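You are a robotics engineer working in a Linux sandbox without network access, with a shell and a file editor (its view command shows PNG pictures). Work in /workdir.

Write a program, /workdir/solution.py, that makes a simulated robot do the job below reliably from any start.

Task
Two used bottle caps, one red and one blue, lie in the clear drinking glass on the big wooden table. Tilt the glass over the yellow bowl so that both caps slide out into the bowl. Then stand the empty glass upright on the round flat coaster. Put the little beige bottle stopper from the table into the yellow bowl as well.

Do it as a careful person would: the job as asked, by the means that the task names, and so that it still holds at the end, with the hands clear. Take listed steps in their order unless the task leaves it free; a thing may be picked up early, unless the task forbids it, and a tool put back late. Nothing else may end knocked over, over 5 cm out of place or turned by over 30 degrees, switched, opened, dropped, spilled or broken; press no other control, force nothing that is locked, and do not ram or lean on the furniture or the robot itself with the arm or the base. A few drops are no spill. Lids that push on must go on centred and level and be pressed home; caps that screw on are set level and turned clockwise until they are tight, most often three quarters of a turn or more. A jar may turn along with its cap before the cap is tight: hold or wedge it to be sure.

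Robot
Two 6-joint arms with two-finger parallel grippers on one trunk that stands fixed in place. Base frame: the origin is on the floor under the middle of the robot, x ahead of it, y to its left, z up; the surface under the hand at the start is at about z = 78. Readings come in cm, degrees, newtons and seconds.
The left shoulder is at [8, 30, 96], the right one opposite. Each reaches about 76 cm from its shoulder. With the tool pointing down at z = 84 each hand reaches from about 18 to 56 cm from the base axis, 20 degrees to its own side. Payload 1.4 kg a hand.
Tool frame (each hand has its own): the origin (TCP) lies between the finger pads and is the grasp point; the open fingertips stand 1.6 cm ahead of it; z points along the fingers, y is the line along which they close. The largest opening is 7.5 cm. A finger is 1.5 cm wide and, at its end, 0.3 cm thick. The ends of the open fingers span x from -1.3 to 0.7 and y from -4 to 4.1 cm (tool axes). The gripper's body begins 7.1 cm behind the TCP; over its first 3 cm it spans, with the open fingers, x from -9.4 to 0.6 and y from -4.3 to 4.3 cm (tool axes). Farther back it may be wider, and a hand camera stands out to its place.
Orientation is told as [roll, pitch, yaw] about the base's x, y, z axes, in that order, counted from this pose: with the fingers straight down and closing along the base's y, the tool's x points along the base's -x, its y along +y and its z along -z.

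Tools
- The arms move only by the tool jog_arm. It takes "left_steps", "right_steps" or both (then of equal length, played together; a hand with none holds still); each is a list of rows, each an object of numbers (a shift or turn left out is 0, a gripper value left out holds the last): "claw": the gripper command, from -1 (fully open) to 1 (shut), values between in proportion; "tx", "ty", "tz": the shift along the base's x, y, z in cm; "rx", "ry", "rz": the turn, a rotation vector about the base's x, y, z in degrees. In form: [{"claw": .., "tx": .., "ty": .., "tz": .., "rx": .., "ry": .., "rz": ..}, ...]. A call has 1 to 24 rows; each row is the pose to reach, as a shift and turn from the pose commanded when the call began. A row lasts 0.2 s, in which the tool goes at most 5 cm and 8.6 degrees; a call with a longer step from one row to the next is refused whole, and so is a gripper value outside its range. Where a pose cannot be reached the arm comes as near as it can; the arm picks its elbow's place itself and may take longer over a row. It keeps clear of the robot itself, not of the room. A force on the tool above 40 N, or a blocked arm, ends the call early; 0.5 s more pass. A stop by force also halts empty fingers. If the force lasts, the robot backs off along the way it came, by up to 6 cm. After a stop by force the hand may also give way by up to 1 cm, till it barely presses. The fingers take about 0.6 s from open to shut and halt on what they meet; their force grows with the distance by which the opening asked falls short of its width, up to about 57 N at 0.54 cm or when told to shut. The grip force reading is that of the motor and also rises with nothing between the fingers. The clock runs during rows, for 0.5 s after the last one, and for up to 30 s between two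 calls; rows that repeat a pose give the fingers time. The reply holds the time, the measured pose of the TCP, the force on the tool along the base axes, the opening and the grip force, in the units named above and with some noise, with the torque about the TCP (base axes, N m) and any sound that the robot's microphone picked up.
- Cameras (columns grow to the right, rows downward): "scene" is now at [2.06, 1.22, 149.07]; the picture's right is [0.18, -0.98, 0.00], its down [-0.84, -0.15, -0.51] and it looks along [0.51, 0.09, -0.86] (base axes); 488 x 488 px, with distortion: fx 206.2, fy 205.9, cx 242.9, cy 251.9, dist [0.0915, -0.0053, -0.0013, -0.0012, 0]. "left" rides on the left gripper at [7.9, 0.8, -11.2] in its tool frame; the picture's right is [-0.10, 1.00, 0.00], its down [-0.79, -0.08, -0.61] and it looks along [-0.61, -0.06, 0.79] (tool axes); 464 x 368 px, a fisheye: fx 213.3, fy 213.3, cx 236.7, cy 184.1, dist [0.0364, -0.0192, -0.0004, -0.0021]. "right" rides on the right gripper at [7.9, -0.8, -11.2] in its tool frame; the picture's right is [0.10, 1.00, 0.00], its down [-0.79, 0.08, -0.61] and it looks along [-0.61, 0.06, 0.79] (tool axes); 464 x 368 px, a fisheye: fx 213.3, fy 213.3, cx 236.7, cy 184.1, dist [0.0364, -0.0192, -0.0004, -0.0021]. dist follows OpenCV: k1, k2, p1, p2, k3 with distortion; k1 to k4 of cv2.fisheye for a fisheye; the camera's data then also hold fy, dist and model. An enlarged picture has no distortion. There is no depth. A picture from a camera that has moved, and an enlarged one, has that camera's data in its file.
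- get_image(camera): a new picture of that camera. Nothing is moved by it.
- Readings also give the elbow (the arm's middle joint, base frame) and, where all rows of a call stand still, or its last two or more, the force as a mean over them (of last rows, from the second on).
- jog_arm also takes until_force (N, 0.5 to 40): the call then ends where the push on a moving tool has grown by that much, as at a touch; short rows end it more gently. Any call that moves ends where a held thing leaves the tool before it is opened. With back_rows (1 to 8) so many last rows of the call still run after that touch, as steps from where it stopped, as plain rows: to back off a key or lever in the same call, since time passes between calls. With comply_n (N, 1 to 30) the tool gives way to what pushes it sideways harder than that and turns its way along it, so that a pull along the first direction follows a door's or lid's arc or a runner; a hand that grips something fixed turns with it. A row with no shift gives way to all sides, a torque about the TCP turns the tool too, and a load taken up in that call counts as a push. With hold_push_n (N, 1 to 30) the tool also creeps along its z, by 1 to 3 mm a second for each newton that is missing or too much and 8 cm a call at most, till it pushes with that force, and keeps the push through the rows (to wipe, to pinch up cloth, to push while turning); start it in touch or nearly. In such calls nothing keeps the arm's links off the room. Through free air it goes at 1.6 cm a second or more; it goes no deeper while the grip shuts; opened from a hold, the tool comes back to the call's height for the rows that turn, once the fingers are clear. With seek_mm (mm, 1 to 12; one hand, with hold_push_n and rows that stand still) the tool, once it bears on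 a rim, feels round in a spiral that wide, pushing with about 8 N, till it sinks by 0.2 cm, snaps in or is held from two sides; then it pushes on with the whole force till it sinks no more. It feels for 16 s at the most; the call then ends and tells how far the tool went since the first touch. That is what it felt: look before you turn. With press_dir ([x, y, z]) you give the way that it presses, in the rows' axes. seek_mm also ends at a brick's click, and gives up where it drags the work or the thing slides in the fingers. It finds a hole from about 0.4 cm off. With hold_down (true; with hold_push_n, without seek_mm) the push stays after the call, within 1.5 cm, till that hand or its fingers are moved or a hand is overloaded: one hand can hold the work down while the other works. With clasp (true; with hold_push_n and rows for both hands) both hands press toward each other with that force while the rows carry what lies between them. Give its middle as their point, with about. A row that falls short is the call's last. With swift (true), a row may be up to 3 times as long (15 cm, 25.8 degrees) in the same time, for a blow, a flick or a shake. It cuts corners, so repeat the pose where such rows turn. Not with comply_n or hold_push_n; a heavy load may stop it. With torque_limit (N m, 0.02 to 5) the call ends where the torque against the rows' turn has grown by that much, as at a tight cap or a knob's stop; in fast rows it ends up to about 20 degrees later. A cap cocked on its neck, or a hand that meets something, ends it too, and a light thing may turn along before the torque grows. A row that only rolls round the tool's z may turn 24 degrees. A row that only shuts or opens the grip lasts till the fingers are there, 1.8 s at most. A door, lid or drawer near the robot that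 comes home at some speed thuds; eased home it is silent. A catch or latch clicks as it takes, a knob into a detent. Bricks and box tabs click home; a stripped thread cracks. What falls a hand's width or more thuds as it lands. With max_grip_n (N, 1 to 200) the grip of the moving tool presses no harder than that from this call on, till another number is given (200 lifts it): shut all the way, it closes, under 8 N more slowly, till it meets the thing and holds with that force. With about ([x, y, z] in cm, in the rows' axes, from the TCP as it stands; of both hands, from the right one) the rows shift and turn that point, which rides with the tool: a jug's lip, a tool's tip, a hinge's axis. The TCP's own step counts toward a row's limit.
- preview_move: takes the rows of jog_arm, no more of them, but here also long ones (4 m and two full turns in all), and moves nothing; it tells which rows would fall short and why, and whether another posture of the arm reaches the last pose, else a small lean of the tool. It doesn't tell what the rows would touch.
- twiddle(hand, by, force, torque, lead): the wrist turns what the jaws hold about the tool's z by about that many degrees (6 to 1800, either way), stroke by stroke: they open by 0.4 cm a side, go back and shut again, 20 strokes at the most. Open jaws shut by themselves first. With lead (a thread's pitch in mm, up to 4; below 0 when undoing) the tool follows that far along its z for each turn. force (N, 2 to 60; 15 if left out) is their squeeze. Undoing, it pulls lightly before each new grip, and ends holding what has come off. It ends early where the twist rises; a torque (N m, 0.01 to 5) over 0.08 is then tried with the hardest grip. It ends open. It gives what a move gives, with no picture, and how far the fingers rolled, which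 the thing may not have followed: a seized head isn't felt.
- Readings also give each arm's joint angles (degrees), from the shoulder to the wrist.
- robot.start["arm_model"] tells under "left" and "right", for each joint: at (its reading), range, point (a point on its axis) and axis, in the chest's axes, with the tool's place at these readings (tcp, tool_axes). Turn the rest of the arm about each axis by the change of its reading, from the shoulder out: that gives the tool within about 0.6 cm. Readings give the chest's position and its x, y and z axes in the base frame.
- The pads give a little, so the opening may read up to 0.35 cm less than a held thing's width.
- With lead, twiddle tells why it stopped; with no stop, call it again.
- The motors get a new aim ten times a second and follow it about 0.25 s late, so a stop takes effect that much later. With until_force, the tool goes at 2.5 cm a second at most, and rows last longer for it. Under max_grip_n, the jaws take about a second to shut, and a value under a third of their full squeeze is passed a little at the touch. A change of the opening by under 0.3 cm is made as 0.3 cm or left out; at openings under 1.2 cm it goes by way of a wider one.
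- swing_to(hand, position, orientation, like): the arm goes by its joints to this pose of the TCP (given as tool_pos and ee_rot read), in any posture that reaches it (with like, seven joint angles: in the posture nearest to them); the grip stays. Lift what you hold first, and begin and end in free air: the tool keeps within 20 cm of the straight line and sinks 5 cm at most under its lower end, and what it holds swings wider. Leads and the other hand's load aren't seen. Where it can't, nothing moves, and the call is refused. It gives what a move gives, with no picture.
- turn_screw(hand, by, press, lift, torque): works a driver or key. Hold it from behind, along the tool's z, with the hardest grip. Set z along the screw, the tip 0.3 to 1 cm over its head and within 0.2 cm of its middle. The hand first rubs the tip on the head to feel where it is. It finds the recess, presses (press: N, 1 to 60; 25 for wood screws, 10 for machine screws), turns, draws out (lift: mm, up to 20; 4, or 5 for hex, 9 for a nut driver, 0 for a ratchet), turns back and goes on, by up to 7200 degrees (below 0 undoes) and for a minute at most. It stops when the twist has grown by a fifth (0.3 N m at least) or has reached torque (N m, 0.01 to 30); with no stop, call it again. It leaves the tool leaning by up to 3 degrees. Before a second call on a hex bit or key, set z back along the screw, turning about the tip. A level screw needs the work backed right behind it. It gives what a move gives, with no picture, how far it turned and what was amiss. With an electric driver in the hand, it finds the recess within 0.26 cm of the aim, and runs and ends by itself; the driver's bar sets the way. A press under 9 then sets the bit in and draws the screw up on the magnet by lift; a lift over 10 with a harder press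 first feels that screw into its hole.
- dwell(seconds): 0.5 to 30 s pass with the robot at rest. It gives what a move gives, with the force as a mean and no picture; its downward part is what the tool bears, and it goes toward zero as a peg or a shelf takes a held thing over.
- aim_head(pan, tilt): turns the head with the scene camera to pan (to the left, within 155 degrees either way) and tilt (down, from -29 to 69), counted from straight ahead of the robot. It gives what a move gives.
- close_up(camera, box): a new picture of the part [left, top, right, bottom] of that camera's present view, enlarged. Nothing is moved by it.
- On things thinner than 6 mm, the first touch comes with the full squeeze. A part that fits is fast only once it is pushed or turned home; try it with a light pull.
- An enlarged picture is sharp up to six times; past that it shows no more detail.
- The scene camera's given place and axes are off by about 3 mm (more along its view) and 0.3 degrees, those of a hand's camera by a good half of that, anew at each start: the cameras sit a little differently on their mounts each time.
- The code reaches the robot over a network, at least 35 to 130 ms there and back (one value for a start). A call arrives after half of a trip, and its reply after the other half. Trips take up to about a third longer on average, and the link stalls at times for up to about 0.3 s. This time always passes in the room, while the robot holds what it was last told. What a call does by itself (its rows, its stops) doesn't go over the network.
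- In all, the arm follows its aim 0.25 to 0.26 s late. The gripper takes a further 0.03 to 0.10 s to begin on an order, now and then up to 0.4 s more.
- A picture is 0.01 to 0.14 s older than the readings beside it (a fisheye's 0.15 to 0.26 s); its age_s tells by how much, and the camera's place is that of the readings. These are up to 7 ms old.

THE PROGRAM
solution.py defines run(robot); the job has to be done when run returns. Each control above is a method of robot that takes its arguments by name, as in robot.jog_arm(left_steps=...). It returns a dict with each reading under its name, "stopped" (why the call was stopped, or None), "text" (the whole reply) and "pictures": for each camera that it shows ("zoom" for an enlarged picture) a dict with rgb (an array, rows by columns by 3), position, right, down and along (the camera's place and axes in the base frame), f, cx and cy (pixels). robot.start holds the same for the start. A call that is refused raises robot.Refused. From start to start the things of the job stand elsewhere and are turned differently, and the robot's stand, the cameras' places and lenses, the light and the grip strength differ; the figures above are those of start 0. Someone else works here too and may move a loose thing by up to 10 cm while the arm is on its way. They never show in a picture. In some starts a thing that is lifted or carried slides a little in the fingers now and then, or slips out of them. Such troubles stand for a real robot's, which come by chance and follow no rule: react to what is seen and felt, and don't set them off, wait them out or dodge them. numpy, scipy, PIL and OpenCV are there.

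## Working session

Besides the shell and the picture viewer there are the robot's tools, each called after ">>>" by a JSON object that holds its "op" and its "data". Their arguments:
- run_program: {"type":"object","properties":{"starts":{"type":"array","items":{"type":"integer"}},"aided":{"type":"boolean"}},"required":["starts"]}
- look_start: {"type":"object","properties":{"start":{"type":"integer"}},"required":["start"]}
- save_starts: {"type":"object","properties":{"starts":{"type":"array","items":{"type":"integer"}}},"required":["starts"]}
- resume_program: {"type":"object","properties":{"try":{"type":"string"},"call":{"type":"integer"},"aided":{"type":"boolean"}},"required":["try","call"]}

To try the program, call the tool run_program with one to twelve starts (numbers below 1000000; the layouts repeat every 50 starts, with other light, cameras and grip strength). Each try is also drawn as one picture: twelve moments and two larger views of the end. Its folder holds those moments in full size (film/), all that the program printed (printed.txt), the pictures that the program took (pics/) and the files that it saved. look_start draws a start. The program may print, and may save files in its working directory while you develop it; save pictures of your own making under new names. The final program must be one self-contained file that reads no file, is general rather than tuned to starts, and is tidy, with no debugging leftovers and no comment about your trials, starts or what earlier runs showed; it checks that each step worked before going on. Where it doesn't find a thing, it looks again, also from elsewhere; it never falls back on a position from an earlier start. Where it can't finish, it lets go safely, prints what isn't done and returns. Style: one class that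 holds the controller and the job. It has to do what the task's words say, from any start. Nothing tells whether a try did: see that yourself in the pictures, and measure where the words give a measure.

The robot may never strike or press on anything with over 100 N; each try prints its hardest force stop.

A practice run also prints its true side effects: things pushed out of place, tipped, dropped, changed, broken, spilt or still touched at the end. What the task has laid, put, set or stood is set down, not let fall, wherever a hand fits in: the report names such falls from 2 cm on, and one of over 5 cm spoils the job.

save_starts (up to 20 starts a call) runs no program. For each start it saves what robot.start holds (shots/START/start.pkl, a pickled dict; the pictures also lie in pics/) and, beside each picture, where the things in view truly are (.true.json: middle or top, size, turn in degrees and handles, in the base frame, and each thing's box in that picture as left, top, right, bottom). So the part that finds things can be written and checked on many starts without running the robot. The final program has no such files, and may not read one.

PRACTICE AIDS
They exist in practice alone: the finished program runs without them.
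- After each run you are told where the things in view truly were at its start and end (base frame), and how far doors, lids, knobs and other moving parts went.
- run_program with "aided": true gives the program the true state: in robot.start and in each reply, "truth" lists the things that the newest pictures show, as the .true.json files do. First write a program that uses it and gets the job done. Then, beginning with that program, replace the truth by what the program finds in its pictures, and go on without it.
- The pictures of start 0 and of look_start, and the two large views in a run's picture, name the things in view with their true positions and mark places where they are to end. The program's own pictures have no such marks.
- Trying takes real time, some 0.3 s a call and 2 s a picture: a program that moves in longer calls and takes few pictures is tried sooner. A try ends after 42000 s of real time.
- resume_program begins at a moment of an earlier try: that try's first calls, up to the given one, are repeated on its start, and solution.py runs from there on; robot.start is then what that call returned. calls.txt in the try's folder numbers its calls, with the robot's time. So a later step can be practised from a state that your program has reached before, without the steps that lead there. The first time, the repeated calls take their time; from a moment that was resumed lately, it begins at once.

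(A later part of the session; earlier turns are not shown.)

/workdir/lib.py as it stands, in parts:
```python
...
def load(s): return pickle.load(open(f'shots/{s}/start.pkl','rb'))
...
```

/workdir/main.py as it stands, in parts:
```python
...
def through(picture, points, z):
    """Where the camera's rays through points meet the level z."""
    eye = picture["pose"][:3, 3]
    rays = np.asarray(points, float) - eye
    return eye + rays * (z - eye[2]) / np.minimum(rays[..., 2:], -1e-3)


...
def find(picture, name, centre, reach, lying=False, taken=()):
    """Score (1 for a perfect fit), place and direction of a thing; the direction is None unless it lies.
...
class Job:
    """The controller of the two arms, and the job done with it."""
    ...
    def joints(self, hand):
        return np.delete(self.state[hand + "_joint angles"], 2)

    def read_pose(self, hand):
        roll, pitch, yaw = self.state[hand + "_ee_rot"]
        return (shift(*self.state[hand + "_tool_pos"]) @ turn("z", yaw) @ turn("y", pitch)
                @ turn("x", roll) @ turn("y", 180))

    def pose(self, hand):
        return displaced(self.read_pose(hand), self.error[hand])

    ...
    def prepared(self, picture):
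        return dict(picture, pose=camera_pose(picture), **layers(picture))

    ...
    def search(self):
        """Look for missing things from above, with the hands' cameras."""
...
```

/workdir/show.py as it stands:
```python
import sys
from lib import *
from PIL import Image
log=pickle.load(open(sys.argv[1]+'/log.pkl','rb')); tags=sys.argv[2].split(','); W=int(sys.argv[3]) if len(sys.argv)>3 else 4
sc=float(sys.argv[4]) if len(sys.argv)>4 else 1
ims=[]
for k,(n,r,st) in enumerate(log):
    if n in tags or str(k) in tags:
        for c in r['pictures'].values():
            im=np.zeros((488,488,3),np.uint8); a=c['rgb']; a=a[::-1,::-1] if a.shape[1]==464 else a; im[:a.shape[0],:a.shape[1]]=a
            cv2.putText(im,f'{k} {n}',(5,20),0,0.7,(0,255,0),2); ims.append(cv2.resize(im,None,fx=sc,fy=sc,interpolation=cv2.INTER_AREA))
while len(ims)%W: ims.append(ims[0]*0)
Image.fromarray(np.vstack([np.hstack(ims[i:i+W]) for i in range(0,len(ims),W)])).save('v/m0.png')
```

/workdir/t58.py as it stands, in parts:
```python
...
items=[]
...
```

>>> {"op": "run_program", "data": {"starts": [207,208,250,251,252,253,254,259,262,264,265,273], "aided": true}}

```text
start 207: the program ran to its end; ended at 202 s after 141 calls; force stops 0; side effects: none; picture: runs/025_start207/film.png
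truly, at the start (base frame, cm): ribbed glass middle [56.0, -5.0, 82.7], turned 90.0 degrees; enamel bowl middle [72.5, 22.2, 81.1], turned 119.0 degrees; cork coaster middle [49.2, -27.2, 78.3], turned 28.0 degrees; cork middle [49.6, -5.4, 79.9], turned -62.0 degrees
truly, at the end (base frame, cm): ribbed glass middle [50.5, -27.1, 83.3], turned 21.0 degrees; enamel bowl middle [72.5, 22.2, 81.1], turned 119.0 degrees; used crown cap middle [72.2, 24.6, 78.7], turned 79.0 degrees; cork coaster middle [49.2, -27.2, 78.3], turned 28.0 degrees; cork middle [73.1, 22.3, 80.9], turned -31.0 degrees
Done: the caps and the cork are in the bowl, and the glass stands on the coaster.

start 208: the program ran to its end; ended at 194 s after 134 calls; force stops 0; side effects: none; picture: runs/025_start208/film.png
truly, at the start (base frame, cm): ribbed glass middle [51.0, -5.0, 82.7], turned 90.0 degrees; enamel bowl middle [65.6, 17.4, 81.1], turned 139.0 degrees; cork coaster middle [61.8, -17.0, 78.3], turned -107.0 degrees; cork middle [43.7, 7.5, 79.9], turned -99.0 degrees
truly, at the end (base frame, cm): ribbed glass middle [62.3, -17.4, 83.3], turned 48.0 degrees; enamel bowl middle [65.6, 17.4, 81.1], turned 139.0 degrees; used crown cap middle [66.8, 19.8, 78.7], turned 129.0 degrees; used crown cap middle [66.2, 14.8, 78.7], turned -169.0 degrees; cork coaster middle [61.8, -17.0, 78.3], turned -107.0 degrees; cork middle [64.5, 18.5, 79.5], turned 34.0 degrees
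Done: the caps and the cork are in the bowl, and the glass stands on the coaster.

start 250: the program ran to its end; ended at 182 s after 127 calls; force stops 0; side effects: none; picture: runs/025_start250/film.png
truly, at the start (base frame, cm): ribbed glass middle [51.0, 0.0, 82.7], turned 90.0 degrees; enamel bowl middle [59.2, 20.1, 81.1], turned 83.0 degrees; cork coaster middle [63.5, -20.1, 78.3], turned 62.0 degrees; cork middle [44.3, 19.3, 79.9], turned -72.0 degrees
truly, at the end (base frame, cm): ribbed glass middle [64.0, -19.8, 83.3], turned 67.0 degrees; enamel bowl middle [59.2, 20.1, 81.1], turned 83.0 degrees; used crown cap middle [57.7, 22.0, 78.7], turned -62.0 degrees; used crown cap middle [58.1, 18.9, 78.7], turned 68.0 degrees; cork coaster middle [63.5, -20.1, 78.3], turned 62.0 degrees; cork middle [61.3, 20.2, 79.5], turned -84.0 degrees
Done: the caps and the cork are in the bowl, and the glass stands on the coaster.

start 251: the program ran to its end; ended at 142 s after 89 calls; force stops 0; side effects: none; picture: runs/025_start251/film.png
truly, at the start (base frame, cm): ribbed glass middle [51.0, 0.0, 82.7], turned 90.0 degrees; enamel bowl middle [59.5, 30.0, 81.1], turned 97.0 degrees; cork coaster middle [56.7, -14.9, 78.3], turned -83.0 degrees; cork middle [44.8, 3.5, 79.9], turned -66.0 degrees
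truly, at the end (base frame, cm): ribbed glass middle [57.1, -15.1, 83.3], turned 80.0 degrees; enamel bowl middle [59.5, 30.0, 81.1], turned 97.0 degrees; used crown cap middle [57.9, 30.2, 78.7], turned -92.0 degrees; used crown cap middle [60.6, 27.9, 78.7], turned -85.0 degrees; cork coaster middle [56.7, -14.9, 78.3], turned -83.0 degrees; cork middle [59.6, 29.8, 80.9], turned -31.0 degrees
Done: the caps and the cork are in the bowl, and the glass stands on the coaster.

start 252: the program ran to its end; ended at 190 s after 130 calls; force stops 0; side effects: none; picture: runs/025_start252/film.png
truly, at the start (base frame, cm): ribbed glass middle [51.0, -5.0, 82.7], turned 90.0 degrees; enamel bowl middle [59.6, 27.6, 81.1], turned -115.0 degrees; cork coaster middle [47.9, -37.6, 78.3], turned 51.0 degrees; cork middle [53.0, 4.3, 79.9], turned -37.0 degrees
truly, at the end (base frame, cm): ribbed glass middle [48.5, -37.7, 83.3], turned 36.0 degrees; enamel bowl middle [59.6, 27.6, 81.1], turned -115.0 degrees; used crown cap middle [60.9, 26.0, 78.7], turned -120.0 degrees; used crown cap middle [59.8, 28.6, 78.7], turned -132.0 degrees; cork coaster middle [47.9, -37.6, 78.3], turned 51.0 degrees; cork middle [59.8, 27.5, 80.9], turned -12.0 degrees
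Done: the caps and the cork are in the bowl, and the glass stands on the coaster.

start 253: the program ran to its end; ended at 156 s after 106 calls; force stops 0; side effects: none; picture: runs/025_start253/film.png
truly, at the start (base frame, cm): ribbed glass middle [51.0, 0.0, 82.7], turned 90.0 degrees; enamel bowl middle [52.3, 22.7, 81.1], turned -50.0 degrees; cork coaster middle [49.6, -17.6, 78.3], turned 108.0 degrees; cork middle [42.5, 6.0, 79.9], turned -156.0 degrees
truly, at the end (base frame, cm): ribbed glass middle [49.8, -17.9, 83.3], turned 22.0 degrees; enamel bowl middle [52.3, 22.7, 81.1], turned -50.0 degrees; used crown cap middle [49.7, 21.7, 78.7], turned 21.0 degrees; used crown cap middle [54.2, 21.7, 78.7], turned 12.0 degrees; cork coaster middle [49.6, -17.6, 78.3], turned 108.0 degrees; cork middle [50.7, 24.0, 79.5], turned -117.0 degrees
Done: the caps and the cork are in the bowl, and the glass stands on the coaster.

start 254: the program ran to its end; ended at 182 s after 126 calls; force stops 0; side effects: none; picture: runs/025_start254/film.png
truly, at the start (base frame, cm): ribbed glass middle [56.0, 0.0, 82.7], turned 90.0 degrees; enamel bowl middle [60.8, 15.8, 81.1], turned -15.0 degrees; cork coaster middle [52.3, -29.8, 78.3], turned 49.0 degrees; cork middle [48.7, 15.4, 79.9], turned 12.0 degrees
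truly, at the end (base frame, cm): ribbed glass middle [53.0, -30.1, 83.3], turned 43.0 degrees; enamel bowl middle [60.8, 15.8, 81.1], turned -15.0 degrees; used crown cap middle [62.2, 13.8, 78.7], turned 32.0 degrees; used crown cap middle [62.9, 16.8, 78.7], turned 79.0 degrees; cork coaster middle [52.3, -29.8, 78.3], turned 49.0 degrees; cork middle [60.1, 15.9, 80.3], turned -2.0 degrees
Done: the caps and the cork are in the bowl, and the glass stands on the coaster.

start 259: the program ran to its end; ended at 194 s after 130 calls; force stops 0; side effects: none; picture: runs/025_start259/film.png
truly, at the start (base frame, cm): ribbed glass middle [56.0, -5.0, 82.7], turned 90.0 degrees; enamel bowl middle [50.6, 11.5, 81.1], turned 20.0 degrees; cork coaster middle [68.9, -21.8, 78.3], turned 85.0 degrees; cork middle [46.7, -7.0, 79.9], turned 8.0 degrees
truly, at the end (base frame, cm): ribbed glass middle [68.3, -22.4, 83.3], turned 32.0 degrees; enamel bowl middle [50.6, 11.5, 81.1], turned 20.0 degrees; used crown cap middle [48.3, 10.5, 78.7], turned 150.0 degrees; used crown cap middle [51.3, 9.1, 78.7], turned 48.0 degrees; cork coaster middle [68.9, -21.8, 78.3], turned 85.0 degrees; cork middle [49.5, 13.2, 79.5], turned 55.0 degrees
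Done: the caps and the cork are in the bowl, and the glass stands on the coaster.

start 262: the program ran to its end; ended at 2394 s after 1126 calls; force stops 1, the hardest at 40 N; side effects: glass tipped; glass was dropped, not set down; picture: runs/025_start262/film.png
truly, at the start (base frame, cm): ribbed glass middle [56.0, 0.0, 82.7], turned 90.0 degrees; enamel bowl middle [62.6, 15.6, 81.1], turned -128.0 degrees; cork coaster middle [64.0, -10.4, 78.3], turned 88.0 degrees; cork middle [49.0, 1.8, 79.9], turned 87.0 degrees
truly, at the end (base frame, cm): ribbed glass middle [73.1, -15.3, 80.9], turned 60.0 degrees; enamel bowl middle [62.6, 15.6, 81.1], turned -128.0 degrees; used crown cap middle [65.2, 15.5, 78.7], turned -105.0 degrees; used crown cap middle [61.9, 13.3, 78.7], turned -26.0 degrees; cork coaster middle [64.0, -10.4, 78.3], turned 88.0 degrees; cork middle [62.6, 15.9, 80.3], turned 120.0 degrees
Mishap: not found: glass
Mishap: the right hand missed the glass
Mishap: not found: glass
Mishap: a pose is out of the right arm's reach
Mishap: not found: glass
Mishap: a pose is out of the right arm's reach
Mishap: not found: glass
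Mishap: the right arm was held up: stopped in row 7 (right hand): the force on the tool passed its limit at 40 N (the readings are from after the stop); the commanded pose is now the measured one
Mishap: not found: glass
Mishap: not found: glass
Mishap: the right hand missed the glass
Mishap: not found: glass
Mishap: the fallen glass is out of reach
Mishap: the right hand missed the glass
Not done: the glass does not stand on the coaster.

start 264: the program ran to its end; ended at 134 s after 88 calls; force stops 0; side effects: none; picture: runs/025_start264/film.png
truly, at the start (base frame, cm): ribbed glass middle [56.0, 5.0, 82.7], turned 90.0 degrees; enamel bowl middle [59.6, 34.5, 81.1], turned 144.0 degrees; cork coaster middle [55.1, -13.4, 78.3], turned -13.0 degrees; cork middle [58.2, 14.9, 79.9], turned -87.0 degrees
truly, at the end (base frame, cm): ribbed glass middle [55.5, -13.8, 83.3], turned 75.0 degrees; enamel bowl middle [59.6, 34.5, 81.1], turned 144.0 degrees; used crown cap middle [62.4, 34.0, 79.3], turned 103.0 degrees; used crown cap middle [60.9, 33.9, 78.7], turned 129.0 degrees; cork coaster middle [55.1, -13.4, 78.3], turned -13.0 degrees; cork middle [57.7, 33.8, 79.5], turned -88.0 degrees
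Done: the caps and the cork are in the bowl, and the glass stands on the coaster.

start 265: the program ran to its end; ended at 191 s after 127 calls; force stops 0; side effects: none; picture: runs/025_start265/film.png
truly, at the start (base frame, cm): ribbed glass middle [56.0, -5.0, 82.7], turned 90.0 degrees; enamel bowl middle [64.2, 28.9, 81.1], turned -133.0 degrees; cork coaster middle [68.2, -20.6, 78.3], turned 173.0 degrees; cork middle [48.1, -9.8, 79.9], turned -45.0 degrees
truly, at the end (base frame, cm): ribbed glass middle [68.6, -20.8, 83.3], turned 113.0 degrees; enamel bowl middle [64.2, 28.9, 81.1], turned -133.0 degrees; used crown cap middle [66.6, 29.8, 78.7], turned 2.0 degrees; used crown cap middle [63.1, 31.2, 78.7], turned -18.0 degrees; cork coaster middle [68.2, -20.6, 78.3], turned 173.0 degrees; cork middle [64.2, 29.0, 80.3], turned -7.0 degrees
Done: the caps and the cork are in the bowl, and the glass stands on the coaster.

start 273: the program ran to its end; ended at 146 s after 93 calls; force stops 0; side effects: none; picture: runs/025_start273/film.png
truly, at the start (base frame, cm): ribbed glass middle [46.0, 5.0, 82.7], turned 90.0 degrees; enamel bowl middle [57.6, 29.6, 81.1], turned -50.0 degrees; cork coaster middle [41.8, -11.0, 78.3], turned -20.0 degrees; cork middle [37.9, 10.2, 79.9], turned -123.0 degrees; bread cloth middle [76.1, -46.9, 86.2], its own corners [[102.3, -56.4, 78.1], [83.9, -22.1, 78.1], [51.1, -36.7, 78.1], [68.3, -71.3, 78.1]], 56% lying open; bread basket middle [76.0, -47.0, 82.6], turned 90.0 degrees
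truly, at the end (base frame, cm): ribbed glass middle [42.3, -11.4, 83.3], turned 68.0 degrees; enamel bowl middle [57.6, 29.6, 81.1], turned -50.0 degrees; used crown cap middle [56.4, 27.2, 78.7], turned -108.0 degrees; used crown cap middle [56.6, 31.3, 78.7], turned 169.0 degrees; cork coaster middle [41.8, -11.0, 78.3], turned -20.0 degrees; cork middle [59.7, 29.7, 79.5], turned -110.0 degrees
Done: the caps and the cork are in the bowl, and the glass stands on the coaster.
```

```bash
cd /workdir; cut -c1-250 runs/025_start262/trace.txt | grep -v "free_hands\|>> survey\|glass_on_coaster" | uniq | awk '$1>=36 && $1<=125' | head -110
```

```text
37    truth ribbed glass [59.7, 8.1, 89.4] 74
38    truth ribbed glass [59.7, 7.6, 91.2] 57
39    glass_slide pic P[58.86, 3.55, 88.62] -> 0.25 
39    sight left -> pic True [0.26, 0.71, -0.58, -1.76, 5.16, 2.61] gap 6.05
39    caps_in_glass left -> False 
39 >> put left coaster fn
39 >> approach left glass coaster fn (above,over)
40    truth ribbed glass [56.1, -6.6, 92.2] 2
41    glass_slide pic P[56.48, -6.92, 87.52] -> 0.00 
41    sight left -> pic True [0.53, 1.03, -1.91, -0.41, 4.74, 0.07] gap 6.05
41    look left coaster -> ([64.41, -10.9, 78.0],None) 
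42    truth ribbed glass [63.4, -10.3, 84.7] 2
43    glass_slide pic P[63.44, -10.62, 79.28] -> 0.00 
43    sight left -> pic True [-0.16, 1.23, -3.35, 0.44, 6.39, -0.19] gap 6.05
43    look left coaster -> ([64.38, -10.93, 78.0],None) 
44    truth ribbed glass [64.1, -10.6, 86.7] 2
45    align left P[63.93, -10.72, 85.46] 0.30 -> None [0.0, -0.04, 0.1, -0.2, -0.09, -0.06]
48    truth ribbed glass [64.5, -10.7, 87.8] 3
48    touch_down left P[63.92, -10.74, 82.96] 2.50 -> None [0.32, -0.11, 3.42, -0.99, -1.25, 0.27]
48 >> let_go left glass 7.50
49    truth ribbed glass [73.5, -14.3, 80.9] 86
55 >> search
57    sight left -> pic True [-0.23, 0.05, 0.01, -3.35, 3.35, 3.48] gap 7.5
59    sight left -> pic True [-0.35, 0.89, -0.13, -0.76, 4.26, 3.55] gap 7.5
61    sight left -> pic True [-0.14, 1.68, -0.48, 1.95, 3.98, 3.51] gap 7.5
63    sight left -> pic False [-0.14, 1.68, -0.48, 1.95, 3.98, 3.51] gap 7.5
66    sight right -> pic True [-0.16, -0.13, -0.38, 0.95, 2.62, 0.22] gap 7.5
68    sight right -> pic True [-0.04, -0.6, -0.61, -1.0, 2.93, 0.32] gap 7.5
70    sight right -> pic True [0.13, -0.96, -0.99, -2.98, 2.22, 0.36] gap 7.5
72    sight right -> pic True [0.05, 0.45, -0.42, 2.44, 1.99, 0.58] gap 7.5
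73    survey -> None {bowl:[63.22, 15.28, 78.0],coaster:[64.38, -10.88, 78.0],cork:[49.37, 1.54, 78.0],glass:[56.41, -19.86, 78.0]}{'bowl': {'red cap', 'blue cap'}, 'glass': set()}{}
73 >> take glass coaster
73 >> approach right glass glass fn (above,before,close) 7.50
75    sight right -> pic True [0.35, -0.39, -1.38, -0.97, 2.9, 0.93] gap 7.5
76    glass_is_at pic [56.41, -19.86, 78.0] -> False 
76    look right glass -> None 
80 >> search
82    sight left -> pic False [-0.14, 1.68, -0.48, 1.95, 3.98, 3.51] gap 7.5
84    sight left -> pic True [-0.32, 0.89, -0.08, -0.74, 4.21, 3.53] gap 7.5
86    sight left -> pic True [-0.16, 1.69, -0.52, 1.91, 4.03, 3.47] gap 7.5
88    sight left -> pic False [-0.16, 1.69, -0.52, 1.91, 4.03, 3.47] gap 7.5
91    sight right -> pic True [-0.16, -0.13, -0.38, 0.97, 2.61, 0.27] gap 7.5
93    sight right -> pic True [-0.06, -0.57, -0.55, -1.04, 2.91, 0.33] gap 7.5
95    sight right -> pic True [0.17, -0.99, -0.99, -3.01, 2.24, 0.33] gap 7.5
97    sight right -> pic True [0.03, 0.44, -0.48, 2.47, 1.93, 0.61] gap 7.5
98    survey -> None {bowl:[63.23, 15.29, 78.0],coaster:[64.38, -10.88, 78.0],cork:[49.37, 1.54, 78.0],glass:[56.46, -19.68, 78.0]}{'bowl': {'red cap', 'blue cap'}, 'glass': set()}{}
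100    sight right -> pic True [0.35, -0.44, -1.32, -0.94, 2.91, 0.87] gap 7.5
101    glass_is_at pic [56.46, -19.68, 78.0] -> False 
101    look right glass -> None 
103    sight right -> pic True [0.41, -0.5, -1.28, -1.13, 2.88, 0.76] gap 7.5
104    glass_is_at pic [56.46, -19.68, 78.0] -> False 
104    look right glass -> None 
109 >> search
111    sight left -> pic True [-0.2, -0.05, -0.18, -3.03, 3.25, 3.47] gap 7.5
113    sight left -> pic True [-0.37, 0.88, -0.15, -0.78, 4.28, 3.5] gap 7.5
115    sight left -> pic True [-0.14, 1.71, -0.52, 1.96, 4.0, 3.48] gap 7.5
117    sight left -> pic False [-0.14, 1.71, -0.52, 1.96, 4.0, 3.48] gap 7.5
120    sight right -> pic True [-0.14, -0.12, -0.38, 0.97, 2.65, 0.25] gap 7.5
122    sight right -> pic True [-0.07, -0.59, -0.57, -0.98, 2.9, 0.31] gap 7.5
124    sight right -> pic True [0.16, -0.98, -0.93, -2.93, 2.31, 0.37] gap 7.5
```

```bash
cd /workdir; python - <<'E'
import pickle,types
from main import *
np.set_printoptions(linewidth=220,suppress=True,precision=2)
log=pickle.load(open('runs/025_start262/log.pkl','rb')); J=Job(types.SimpleNamespace(start=log[0][1]))
print(J.arm['left']['range'],J.arm['left']['bend'])
for k in range(39,50):
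    n,r,st=log[k]; J.state=st
    rows=r['args'].get('left_steps')
    print(k,n,st['time'],J.joints('left'),J.read_pose('left')[:3,3],st['left_ee_rot'],st['left_ft_force'],st['left_finger_gap'],[(t['centre'],t['tilt']) for t in r.get('truth',[]) if 'glass' in t['name']])
    if rows: print('      rows',len(rows),np.array([rows[-1][a] for a in ('tx','ty','tz','rx','ry','rz')]))
print(log[45][1]['text'][:900])
E
python show.py runs/025_start262 41,43,57,59,66,68,70,72 4 0.8
```

```text
[[-148.  -88.    2.  -88.    2. -118.]
 [ 173.  118.  175.   88.  178.  118.]] 13.76199838121586
39 left 59.4 [19.  51.8 49.7 48.9 86.6 70. ] [59.52  6.18 91.88] [-29.0, -6.9, 51.9] [1.3, -1.2, -3.4] 6.05 [([59.7, 7.6, 91.2], 57)]
40 jog_arm 65.0 [ 41.1  41.8  76.2   2.4 105.2   4.8] [55.46 -7.82 93.79] [6.9, -60.5, -31.6] [-1.1, 0.9, 1.1] 6.05 [([56.1, -6.6, 92.2], 2)]
      rows 20 [ -4.21 -14.08  -0.35  42.86 -46.55 -53.  ]
41 left 65.0 [ 41.1  41.8  76.2   2.4 105.2   4.8] [55.46 -7.82 93.79] [6.9, -60.5, -31.6] [-1.1, 0.9, 1.1] 6.05 [([56.1, -6.6, 92.2], 2)]
42 jog_arm 68.6 [ 39.1  74.7  29.4  16.5 104.5   6. ] [ 63.29 -11.74  87.  ] [4.3, -60.3, -27.3] [-12.0, 9.5, -0.1] 6.05 [([63.4, -10.3, 84.7], 2)]
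      rows 9 [ 8.19 -3.68 -5.86 -2.09  0.73  2.6 ]
43 left 68.6 [ 39.1  74.7  29.4  16.5 104.5   6. ] [ 63.29 -11.74  87.  ] [4.3, -60.3, -27.3] [-12.0, 9.5, -0.1] 6.05 [([63.5, -10.3, 84.9], 1)]
44 jog_arm 70.8 [ 39.   76.8  23.4  18.5 105.    6. ] [ 64.   -11.94  88.5 ] [3.9, -62.4, -26.4] [-7.1, 6.4, -1.2] 6.05 [([64.1, -10.6, 86.7], 2)]
      rows 4 [ 0.71 -0.07  1.47 -0.68 -1.83  0.7 ]
45 jog_arm 71.7 [ 38.9  77.3  21.6  19.3 105.    6. ] [ 64.09 -12.    88.9 ] [3.7, -62.7, -26.3] [-5.3, 4.1, -0.1] 6.05 [([64.1, -10.6, 87.1], 2)]
      rows 2 [ 0.04 -0.03  0.29 -0.13 -0.16  0.  ]
46 jog_arm 72.7 [ 38.9  77.2  22.8  18.6 105.1   6. ] [ 64.09 -11.87  88.34] [4.1, -62.4, -26.4] [2.1, -0.4, -3.1] 6.05 [([64.2, -10.5, 86.4], 2)]
      rows 2 [ 0.18 -0.16  1.92 -1.26 -1.57  0.  ]
47 jog_arm 73.7 [ 38.9  77.1  22.9  18.2 105.1   6. ] [ 64.19 -11.91  88.49] [3.9, -62.7, -26.2] [2.3, -2.6, -2.7] 6.05 [([64.2, -10.5, 86.6], 2)]
      rows 2 [ 0.01 -0.01 -0.3  -0.   -0.   -0.  ]
48 jog_arm 74.7 [ 38.9  76.3  23.   17.6 105.1   6. ] [ 64.4  -12.08  89.72] [3.2, -64.1, -25.6] [5.1, -4.9, -1.6] 6.05 [([64.5, -10.7, 87.8], 3)]
      rows 2 [ 0.01 -0.01 -0.3  -0.   -0.    0.  ]
49 jog_arm 76.1 [ 38.9  76.   22.   17.6 105.3   6. ] [ 64.52 -12.21  90.77] [2.7, -65.3, -25.0] [-3.0, 2.6, -0.6] 7.5 [([73.5, -14.3, 80.9], 86)]
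      rows 3 [0. 0. 0. 0. 0. 0.]
time: 71.7
left_tool_pos: [64.09, -12.0, 88.9]
left_ee_rot: [3.7, -62.7, -26.3]
left_ft_force: [-5.3, 4.1, -0.1]
left_torque: [-0.06, -0.03, -0.05]
left_finger_gap: 6.05
left_finger_force: 35.2
left_joint angles: [38.9, 77.3, 0.0, 21.6, 19.3, 105.0, 6.0]
left_elbow: [27.6, 12.6, 101.8]
right_tool_pos: [37.34, -52.16, 117.84]
right_ee_rot: [-0.2, -50.1, -35.3]
right_ft_force: [0.5, -0.8, -0.4]
right_torque: [0.0, 0.0, -0.01]
right_finger_gap: 7.5
right_finger_force: 0.1
right_joint angles: [-35.1, -0.1, 0.0, 69.5, 60.5, 90.4, 0.1]
right_elbow: [7.6, -31.09, 122.41]
left joints allow a turn about the tool's z of: [0.0, -110.0]
chest position: [0.02, 0.0, 96.0]
chest axes: [[1.0, 0.0, 0.0], [0.0, 1.0, 0.0], [0.0, 0.0, 1.0]]
head pan, tilt: [0.1, 55.0]
```

View /workdir/v/m0.png

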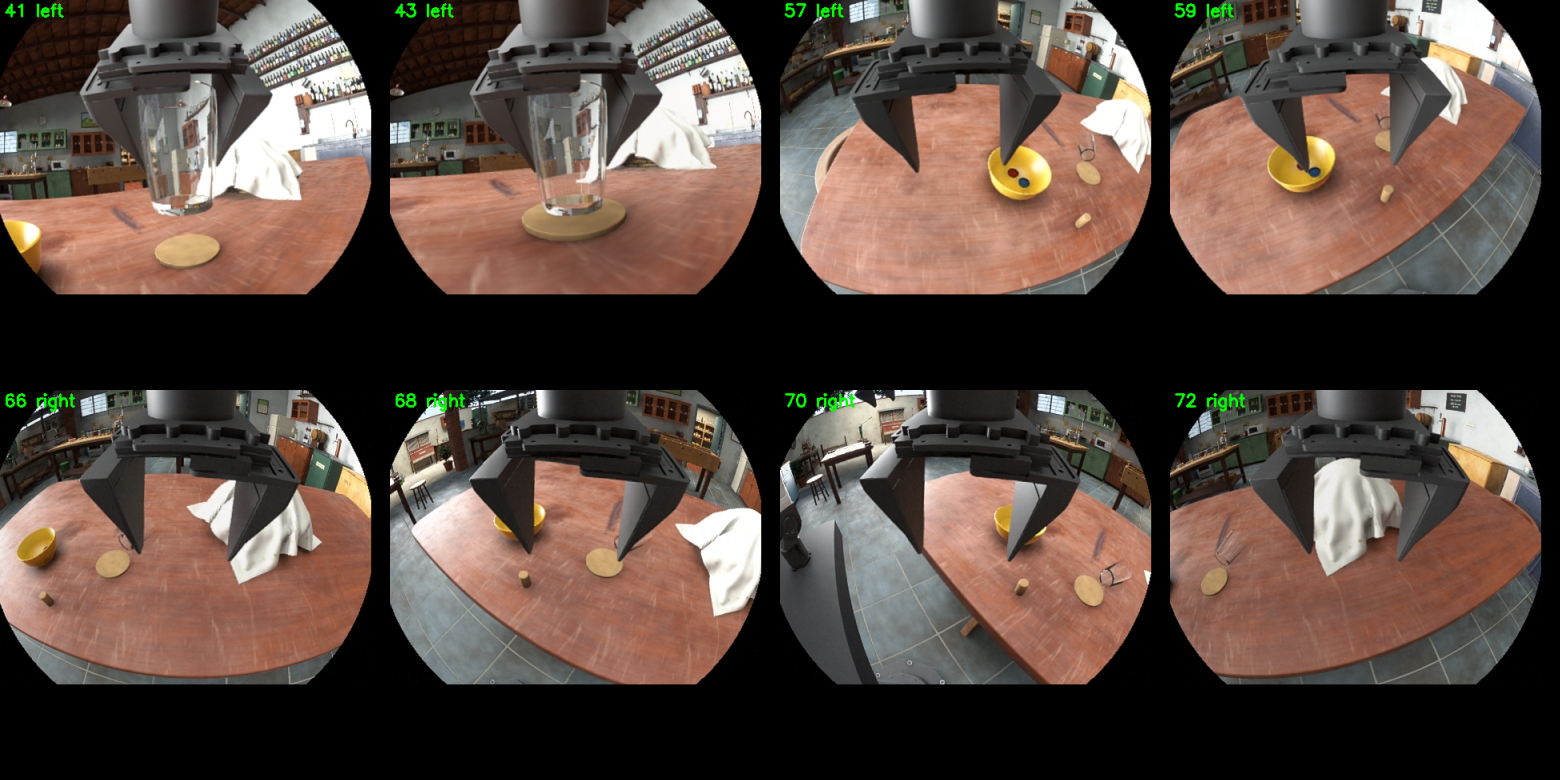

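```bash
cd /workdir; cat > t60.py <<'E'
import pickle,types,glob,re
from main import *
np.set_printoptions(linewidth=220,suppress=True,precision=1)
out=[]
for d in sorted(glob.glob('runs/01[0-9]_*')+glob.glob('runs/02*')):
    try: t=open(d+'/trace.txt').read().split('\n'); 
    except Exception: continue
    pairs=[]; a=None
    for l in t:
        w=l.split()
        if len(w)>2 and w[1]=='align': a=int(w[0])
        if len(w)>2 and w[1]=='touch_down' and ' 2.50 ' in l and a: pairs.append((a,int(w[0]),w[2],[float(x) for x in re.search(r'P\[(.*?)\]',l).group(1).split(',')]))
    if not pairs: continue
    log=pickle.load(open(d+'/log.pkl','rb')); J=Job(types.SimpleNamespace(start=log[0][1]))
    for a,b,h,rest in pairs:
        if log[b][1]['job']['held'][h]!='glass': continue
        hs=[];zs=[];fold=99
        for k in range(a,b+1):
            J.state=log[k][2]; J.error=log[b][1]['job']['error']; hs.append(J.pose(h)[2,3]-rest[2]); fold=min(fold,J.joints(h)[2]-J.arm[h]['bend'])
            g=[x for x in log[k][1].get('truth',[]) if 'glass' in x['name']]; zs.append(g[0]['centre'][2] if g else np.nan)
        out.append((fold,d[5:],h,rest,np.array(hs),np.array(zs)))
pickle.dump(out,open('td.pkl','wb'))
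out.sort(key=lambda x:x[0]); print(len(out),np.percentile([o[0] for o in out],[5,10,25,50,75]))
for o in out[:22]: print(round(o[0]),o[1],o[2][0],np.array(o[3][:2]),o[4],o[5][-1])
print('end heights',np.sort([o[4][-1] for o in out])[[0,1,2,3,-8,-7,-6,-5,-4,-3,-2,-1]])
print('largest rises',sorted([(round(float(np.diff(o[4]).max()),2),round(o[0])) for o in out])[::-1][:10])
print('truth z at end',sorted([(float(o[5][-1]),o[1]) for o in out if o[5][-1]==o[5][-1]])[::-1][:6])
log=pickle.load(open('runs/025_start262/log.pkl','rb')); J=Job(types.SimpleNamespace(start=log[0][1]))
for k in (57,59,61,66,68,70,72):
    n,r,st=log[k]; J.state=st; J.error=log[k+1][1]['job']['error']; p=J.prepared(r['pictures'][n]); p['pose']=J.pose(n)@np.linalg.inv(J.read_pose(n))@p['pose']
    s,pl,_=find(p,'glass',np.r_[J.pose(n)[:2,3],78],32); print(k,round(s,2),pl,'ray hits',through(p,pl+[0,0,9.3],78.6))
E
python t60.py
```

```text
189 [40.7 46.9 64.8 91.7 99. ]
8 025_start262 l [ 63.9 -10.7] [2.6 2.  2.2 3.4] 87.8
8 016_start162 l [ 63.7 -10.6] [2.2 2.3 2.6] 86.7
23 018_start177 l [ 55.6 -19.3] [ 2.5  1.7  2.   1.6  1.7  0.7  1.   0.9  0.7  0.1 -0.   0. ] 83.3
23 011_start27 l [ 56.  -19.3] [ 2.6  1.4  1.4  1.7  1.6  1.1  1.   0.5 -0.1 -0.1 -0.1 -0.1  1. ] 84.3
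33 024_start222 l [ 60.2 -12.5] [ 2.2  1.6  1.6  1.4  1.   0.7  0.2  0.3  0.  -0.  -0. ] 83.3
37 011_start51 l [ 56.2 -14. ] [ 2.4  2.2  1.8  1.5  1.1  0.8  0.6  0.3 -0.1 -0.1 -0.2 -0. ] 83.3
38 019_start201 l [ 56.  -14.8] [ 2.5  1.8  1.8  2.2  1.8  1.6  1.4  1.2  0.7 -0.1 -0.1 -0.1] 83.3
38 025_start251 l [ 56.4 -14.4] [ 2.3  2.1  1.9  1.2  1.   0.5  0.4 -0.1 -0.1 -0.1 -0.1] 83.3
39 018_start176 l [50.9 -8.7] [ 1.2  1.   0.6  0.5  0.1 -0.1 -0.1 -0.2] 82.7
41 023_start221 l [58.7  2.8] [ 2.5  2.1  1.8  1.7  1.1  0.9  0.6  0.5 -0.1 -0.3 -0.5 -0.8 -1.3 -1.3 -1.3] 82.7
41 010_start26 l [ 45.8 -23.9] [ 2.4  2.1  1.8  1.5  1.5  0.6  0.4  0.3 -0.  -0.1 -0.1 -0. ] 83.4
42 018_start176 l [ 46.7 -23.3] [ 1.6  1.4  1.3  1.4 -0.1 -0.  -0.1 -0. ] 83.4
44 024_start226 l [ 46.3 -23.5] [ 2.3  2.   1.9  1.3  0.9  0.9  0.5  0.1 -0.2 -0.2 -0.2] 83.3
45 016_start167 l [49.9 -3.1] [ 2.3  2.3  1.5  1.2  0.9  0.4  0.5 -0.3 -0.2 -0.3 -0.3] 82.7
45 010_start21 l [ 55.3 -15.6] [ 2.4  2.2  1.9  1.6  1.1  1.   0.6  0.2 -0.1 -0.1 -0.1  0.1] 83.3
46 016_start165 r [52.8  3.1] [2.4 2.6 1.8 1.7 1.5 1.4 1.4 0.6 0.3 0.1 0.1] 83.3
46 016_start164 l [ 54.9 -13.6] [2.6 2.8 2.  1.7 1.5 1.2 0.9 0.5 0.3 0.  0.  0. ] 83.3
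47 011_start71 l [ 55.2 -14.9] [ 2.3  2.6  2.   2.1  1.2  0.9  0.5  0.2 -0.  -0.  -0.   0.7] 83.9
47 017_start171 l [ 54.9 -15.4] [ 2.7  2.6  2.4  1.7  1.5  1.2  1.   0.5  0.2 -0.  -0.  -0. ] 83.3
47 020_start206 r [50.   5.8] [ 2.5  2.   1.9  1.8  1.1  1.   0.5  0.6  0.7 -0.2 -0.2 -0.1] 82.7
47 010_start22 l [ 60.1 -12.9] [ 2.4  2.4  1.8  1.7  1.4  0.8  0.6  0.4 -0.  -0.  -0.   0.2] 83.3
48 020_start211 r [49.8  6.1] [ 2.5  2.   1.6  1.5  1.1  0.8  0.3  0.1 -0.1 -0.1 -0.2 -0.2] 82.7
end heights [-1.3 -0.6 -0.6 -0.5  1.6  1.7  1.8  2.6  2.6  3.3  3.4  3.9]
largest rises [(1.23, 8), (1.14, 23), (0.76, 47), (0.5, 52), (0.38, 8), (0.34, 38), (0.33, 56), (0.33, 23), (0.25, 76), (0.21, 79)]
truth z at end [(87.8, '025_start262'), (86.7, '016_start162'), (84.3, '011_start27'), (83.9, '011_start71'), (83.5, '025_start259'), (83.5, '010_start19')]
57 0.16 [60.1 17.  78. ] ray hits [68.  12.  78.6]
59 0.17 [61.4 -7.2 78. ] ray hits [ 71.1 -16.5  78.6]
61 0.17 [21.4  5.  78. ] ray hits [19.2  4.4 78.6]
66 0.23 [ 57.  -16.7  78. ] ray hits [ 63.9 -11.2  78.6]
68 0.2 [ 56.2 -12.8  78. ] ray hits [ 63.8 -11.   78.6]
70 0.23 [ 7.3 28.2 78. ] ray hits [-0.7 41.4 78.6]
72 0.35 [ 56.4 -19.9  78. ] ray hits [ 63.9 -11.4  78.6]
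```

```bash
cd /workdir; cat > t61.py <<'E'
import pickle,types,glob,re,collections
from main import *
np.set_printoptions(linewidth=220,suppress=True,precision=1)
out=collections.defaultdict(list)
for d in sorted(glob.glob('runs/01[0-9]_*')+glob.glob('runs/02*')):
    try: t=open(d+'/trace.txt').read().split('\n'); log=pickle.load(open(d+'/log.pkl','rb'))
    except Exception: continue
    J=Job(types.SimpleNamespace(start=log[0][1])); what=None; a=None
    for l in t:
        w=l.split()
        if len(w)>2 and w[1]=='>>':
            if w[2]=='take': what='take '+w[3]
            if w[2]=='put': what='put '+w[4]
            if w[2]=='pour': what='pour'
        if len(w)>2 and w[1]=='align':
            k=a=int(w[0]); h=w[2]; J.state=log[k][2]; miss=np.array(eval(l.split('-> None')[1]))
            out[what].append((round(J.joints(h)[2]-J.arm[h]['bend']),d[5:8]+'/'+d.split('start')[1],h[0],round(float(np.linalg.norm(miss[:3])),1)))
        if len(w)>2 and w[1]=='touch_down' and what=='put bowl':
            out['bowl end'].append((round(eval(l.split('-> None')[1])[2],1),out[what][-1][0]))
for k,v in out.items(): print(k,len(v),sorted(v,reverse=k=='bowl end')[:9])
E
python t61.py
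```

```text
take glass 201 [(40, '024/229', 'l', 0.2), (54, '025/259', 'l', 0.2), (55, '013/109', 'l', 0.1), (55, '021/109', 'l', 0.2), (59, '021/207', 'l', 0.2), (60, '011/57', 'l', 0.0), (60, '025/207', 'l', 0.2), (63, '013/106', 'r', 0.2), (67, '020/206', 'l', 0.2)]
pour 84 [(23, '021/207', 'l', 0.5), (25, '011/27', 'l', 0.4), (29, '011/57', 'l', 0.3), (30, '025/207', 'l', 0.3), (32, '011/29', 'l', 0.1), (32, '019/179', 'l', 0.2), (34, '011/71', 'l', 0.2), (35, '010/16', 'l', 0.2), (35, '017/171', 'l', 0.2)]
put None 144 [(28, '022/224', 'l', 0.2), (32, '022/205', 'r', 0.2), (33, '022/205', 'r', 0.1), (33, '022/224', 'r', 0.1), (33, '022/224', 'r', 0.1), (34, '022/205', 'r', 0.2), (35, '022/205', 'r', 0.1), (35, '022/205', 'r', 0.2), (36, '022/205', 'r', 0.3)]
put coaster 87 [(8, '016/162', 'l', 0.3), (8, '025/262', 'l', 0.1), (23, '011/27', 'l', 0.2), (23, '018/177', 'l', 0.3), (33, '024/222', 'l', 0.3), (37, '011/51', 'l', 0.1), (38, '019/201', 'l', 0.0), (38, '025/251', 'l', 0.3), (41, '010/26', 'l', 0.2)]
take cork 100 [(30, '016/164', 'l', 0.9), (38, '025/259', 'l', 0.2), (39, '021/109', 'l', 0.3), (44, '012/107', 'l', 0.2), (45, '021/102', 'l', 0.2), (46, '011/52', 'l', 0.2), (46, '021/210', 'l', 0.1), (47, '010/15', 'l', 0.1), (47, '025/252', 'l', 0.1)]
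put bowl 91 [(28, '021/207', 'l', 0.2), (28, '025/207', 'l', 0.2), (29, '010/24', 'r', 0.3), (29, '019/179', 'l', 0.2), (30, '016/165', 'l', 0.3), (30, '024/229', 'l', 0.2), (31, '012/107', 'l', 0.3), (31, '023/221', 'l', 0.2), (32, '010/15', 'l', 0.3)]
bowl end 91 [(0.9, 104), (0.9, 53), (0.8, 52), (0.8, 52), (0.8, 40), (0.7, 68), (0.7, 44), (0.7, 37), (0.7, 35)]
take fallen 80 [(15, '023/221', 'r', 0.2), (27, '022/224', 'l', 0.2), (29, '022/205', 'r', 0.1), (30, '022/224', 'r', 0.1), (30, '023/205', 'r', 0.1), (30, '024/219', 'l', 0.2), (31, '022/224', 'r', 0.1), (32, '022/205', 'r', 0.2), (33, '022/205', 'r', 0.2)]
take red 19 [(33, '018/177', 'r', 0.1), (36, '018/177', 'r', 0.2), (37, '018/177', 'r', 0.1), (39, '018/177', 'r', 0.1), (40, '018/177', 'r', 0.2), (41, '024/206', 'l', 0.5), (47, '018/177', 'l', 0.2), (48, '018/177', 'l', 0.2), (52, '018/177', 'r', 0.2)]
put glass 9 [(43, '017/169', 'l', 0.2), (44, '018/177', 'l', 0.2), (47, '016/163', 'r', 0.2), (47, '016/167', 'r', 0.2), (47, '018/176', 'r', 0.2), (48, '016/163', 'r', 0.3), (50, '020/216', 'r', 0.2), (50, '023/216', 'r', 0.2), (79, '023/211', 'r', 0.2)]
take blue 7 [(45, '018/176', 'r', 0.2), (46, '018/177', 'l', 0.2), (57, '023/211', 'r', 0.2), (58, '020/216', 'r', 0.3), (63, '023/216', 'r', 0.3), (82, '016/163', 'r', 0.2), (100, '017/169', 'l', 0.3)]
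```

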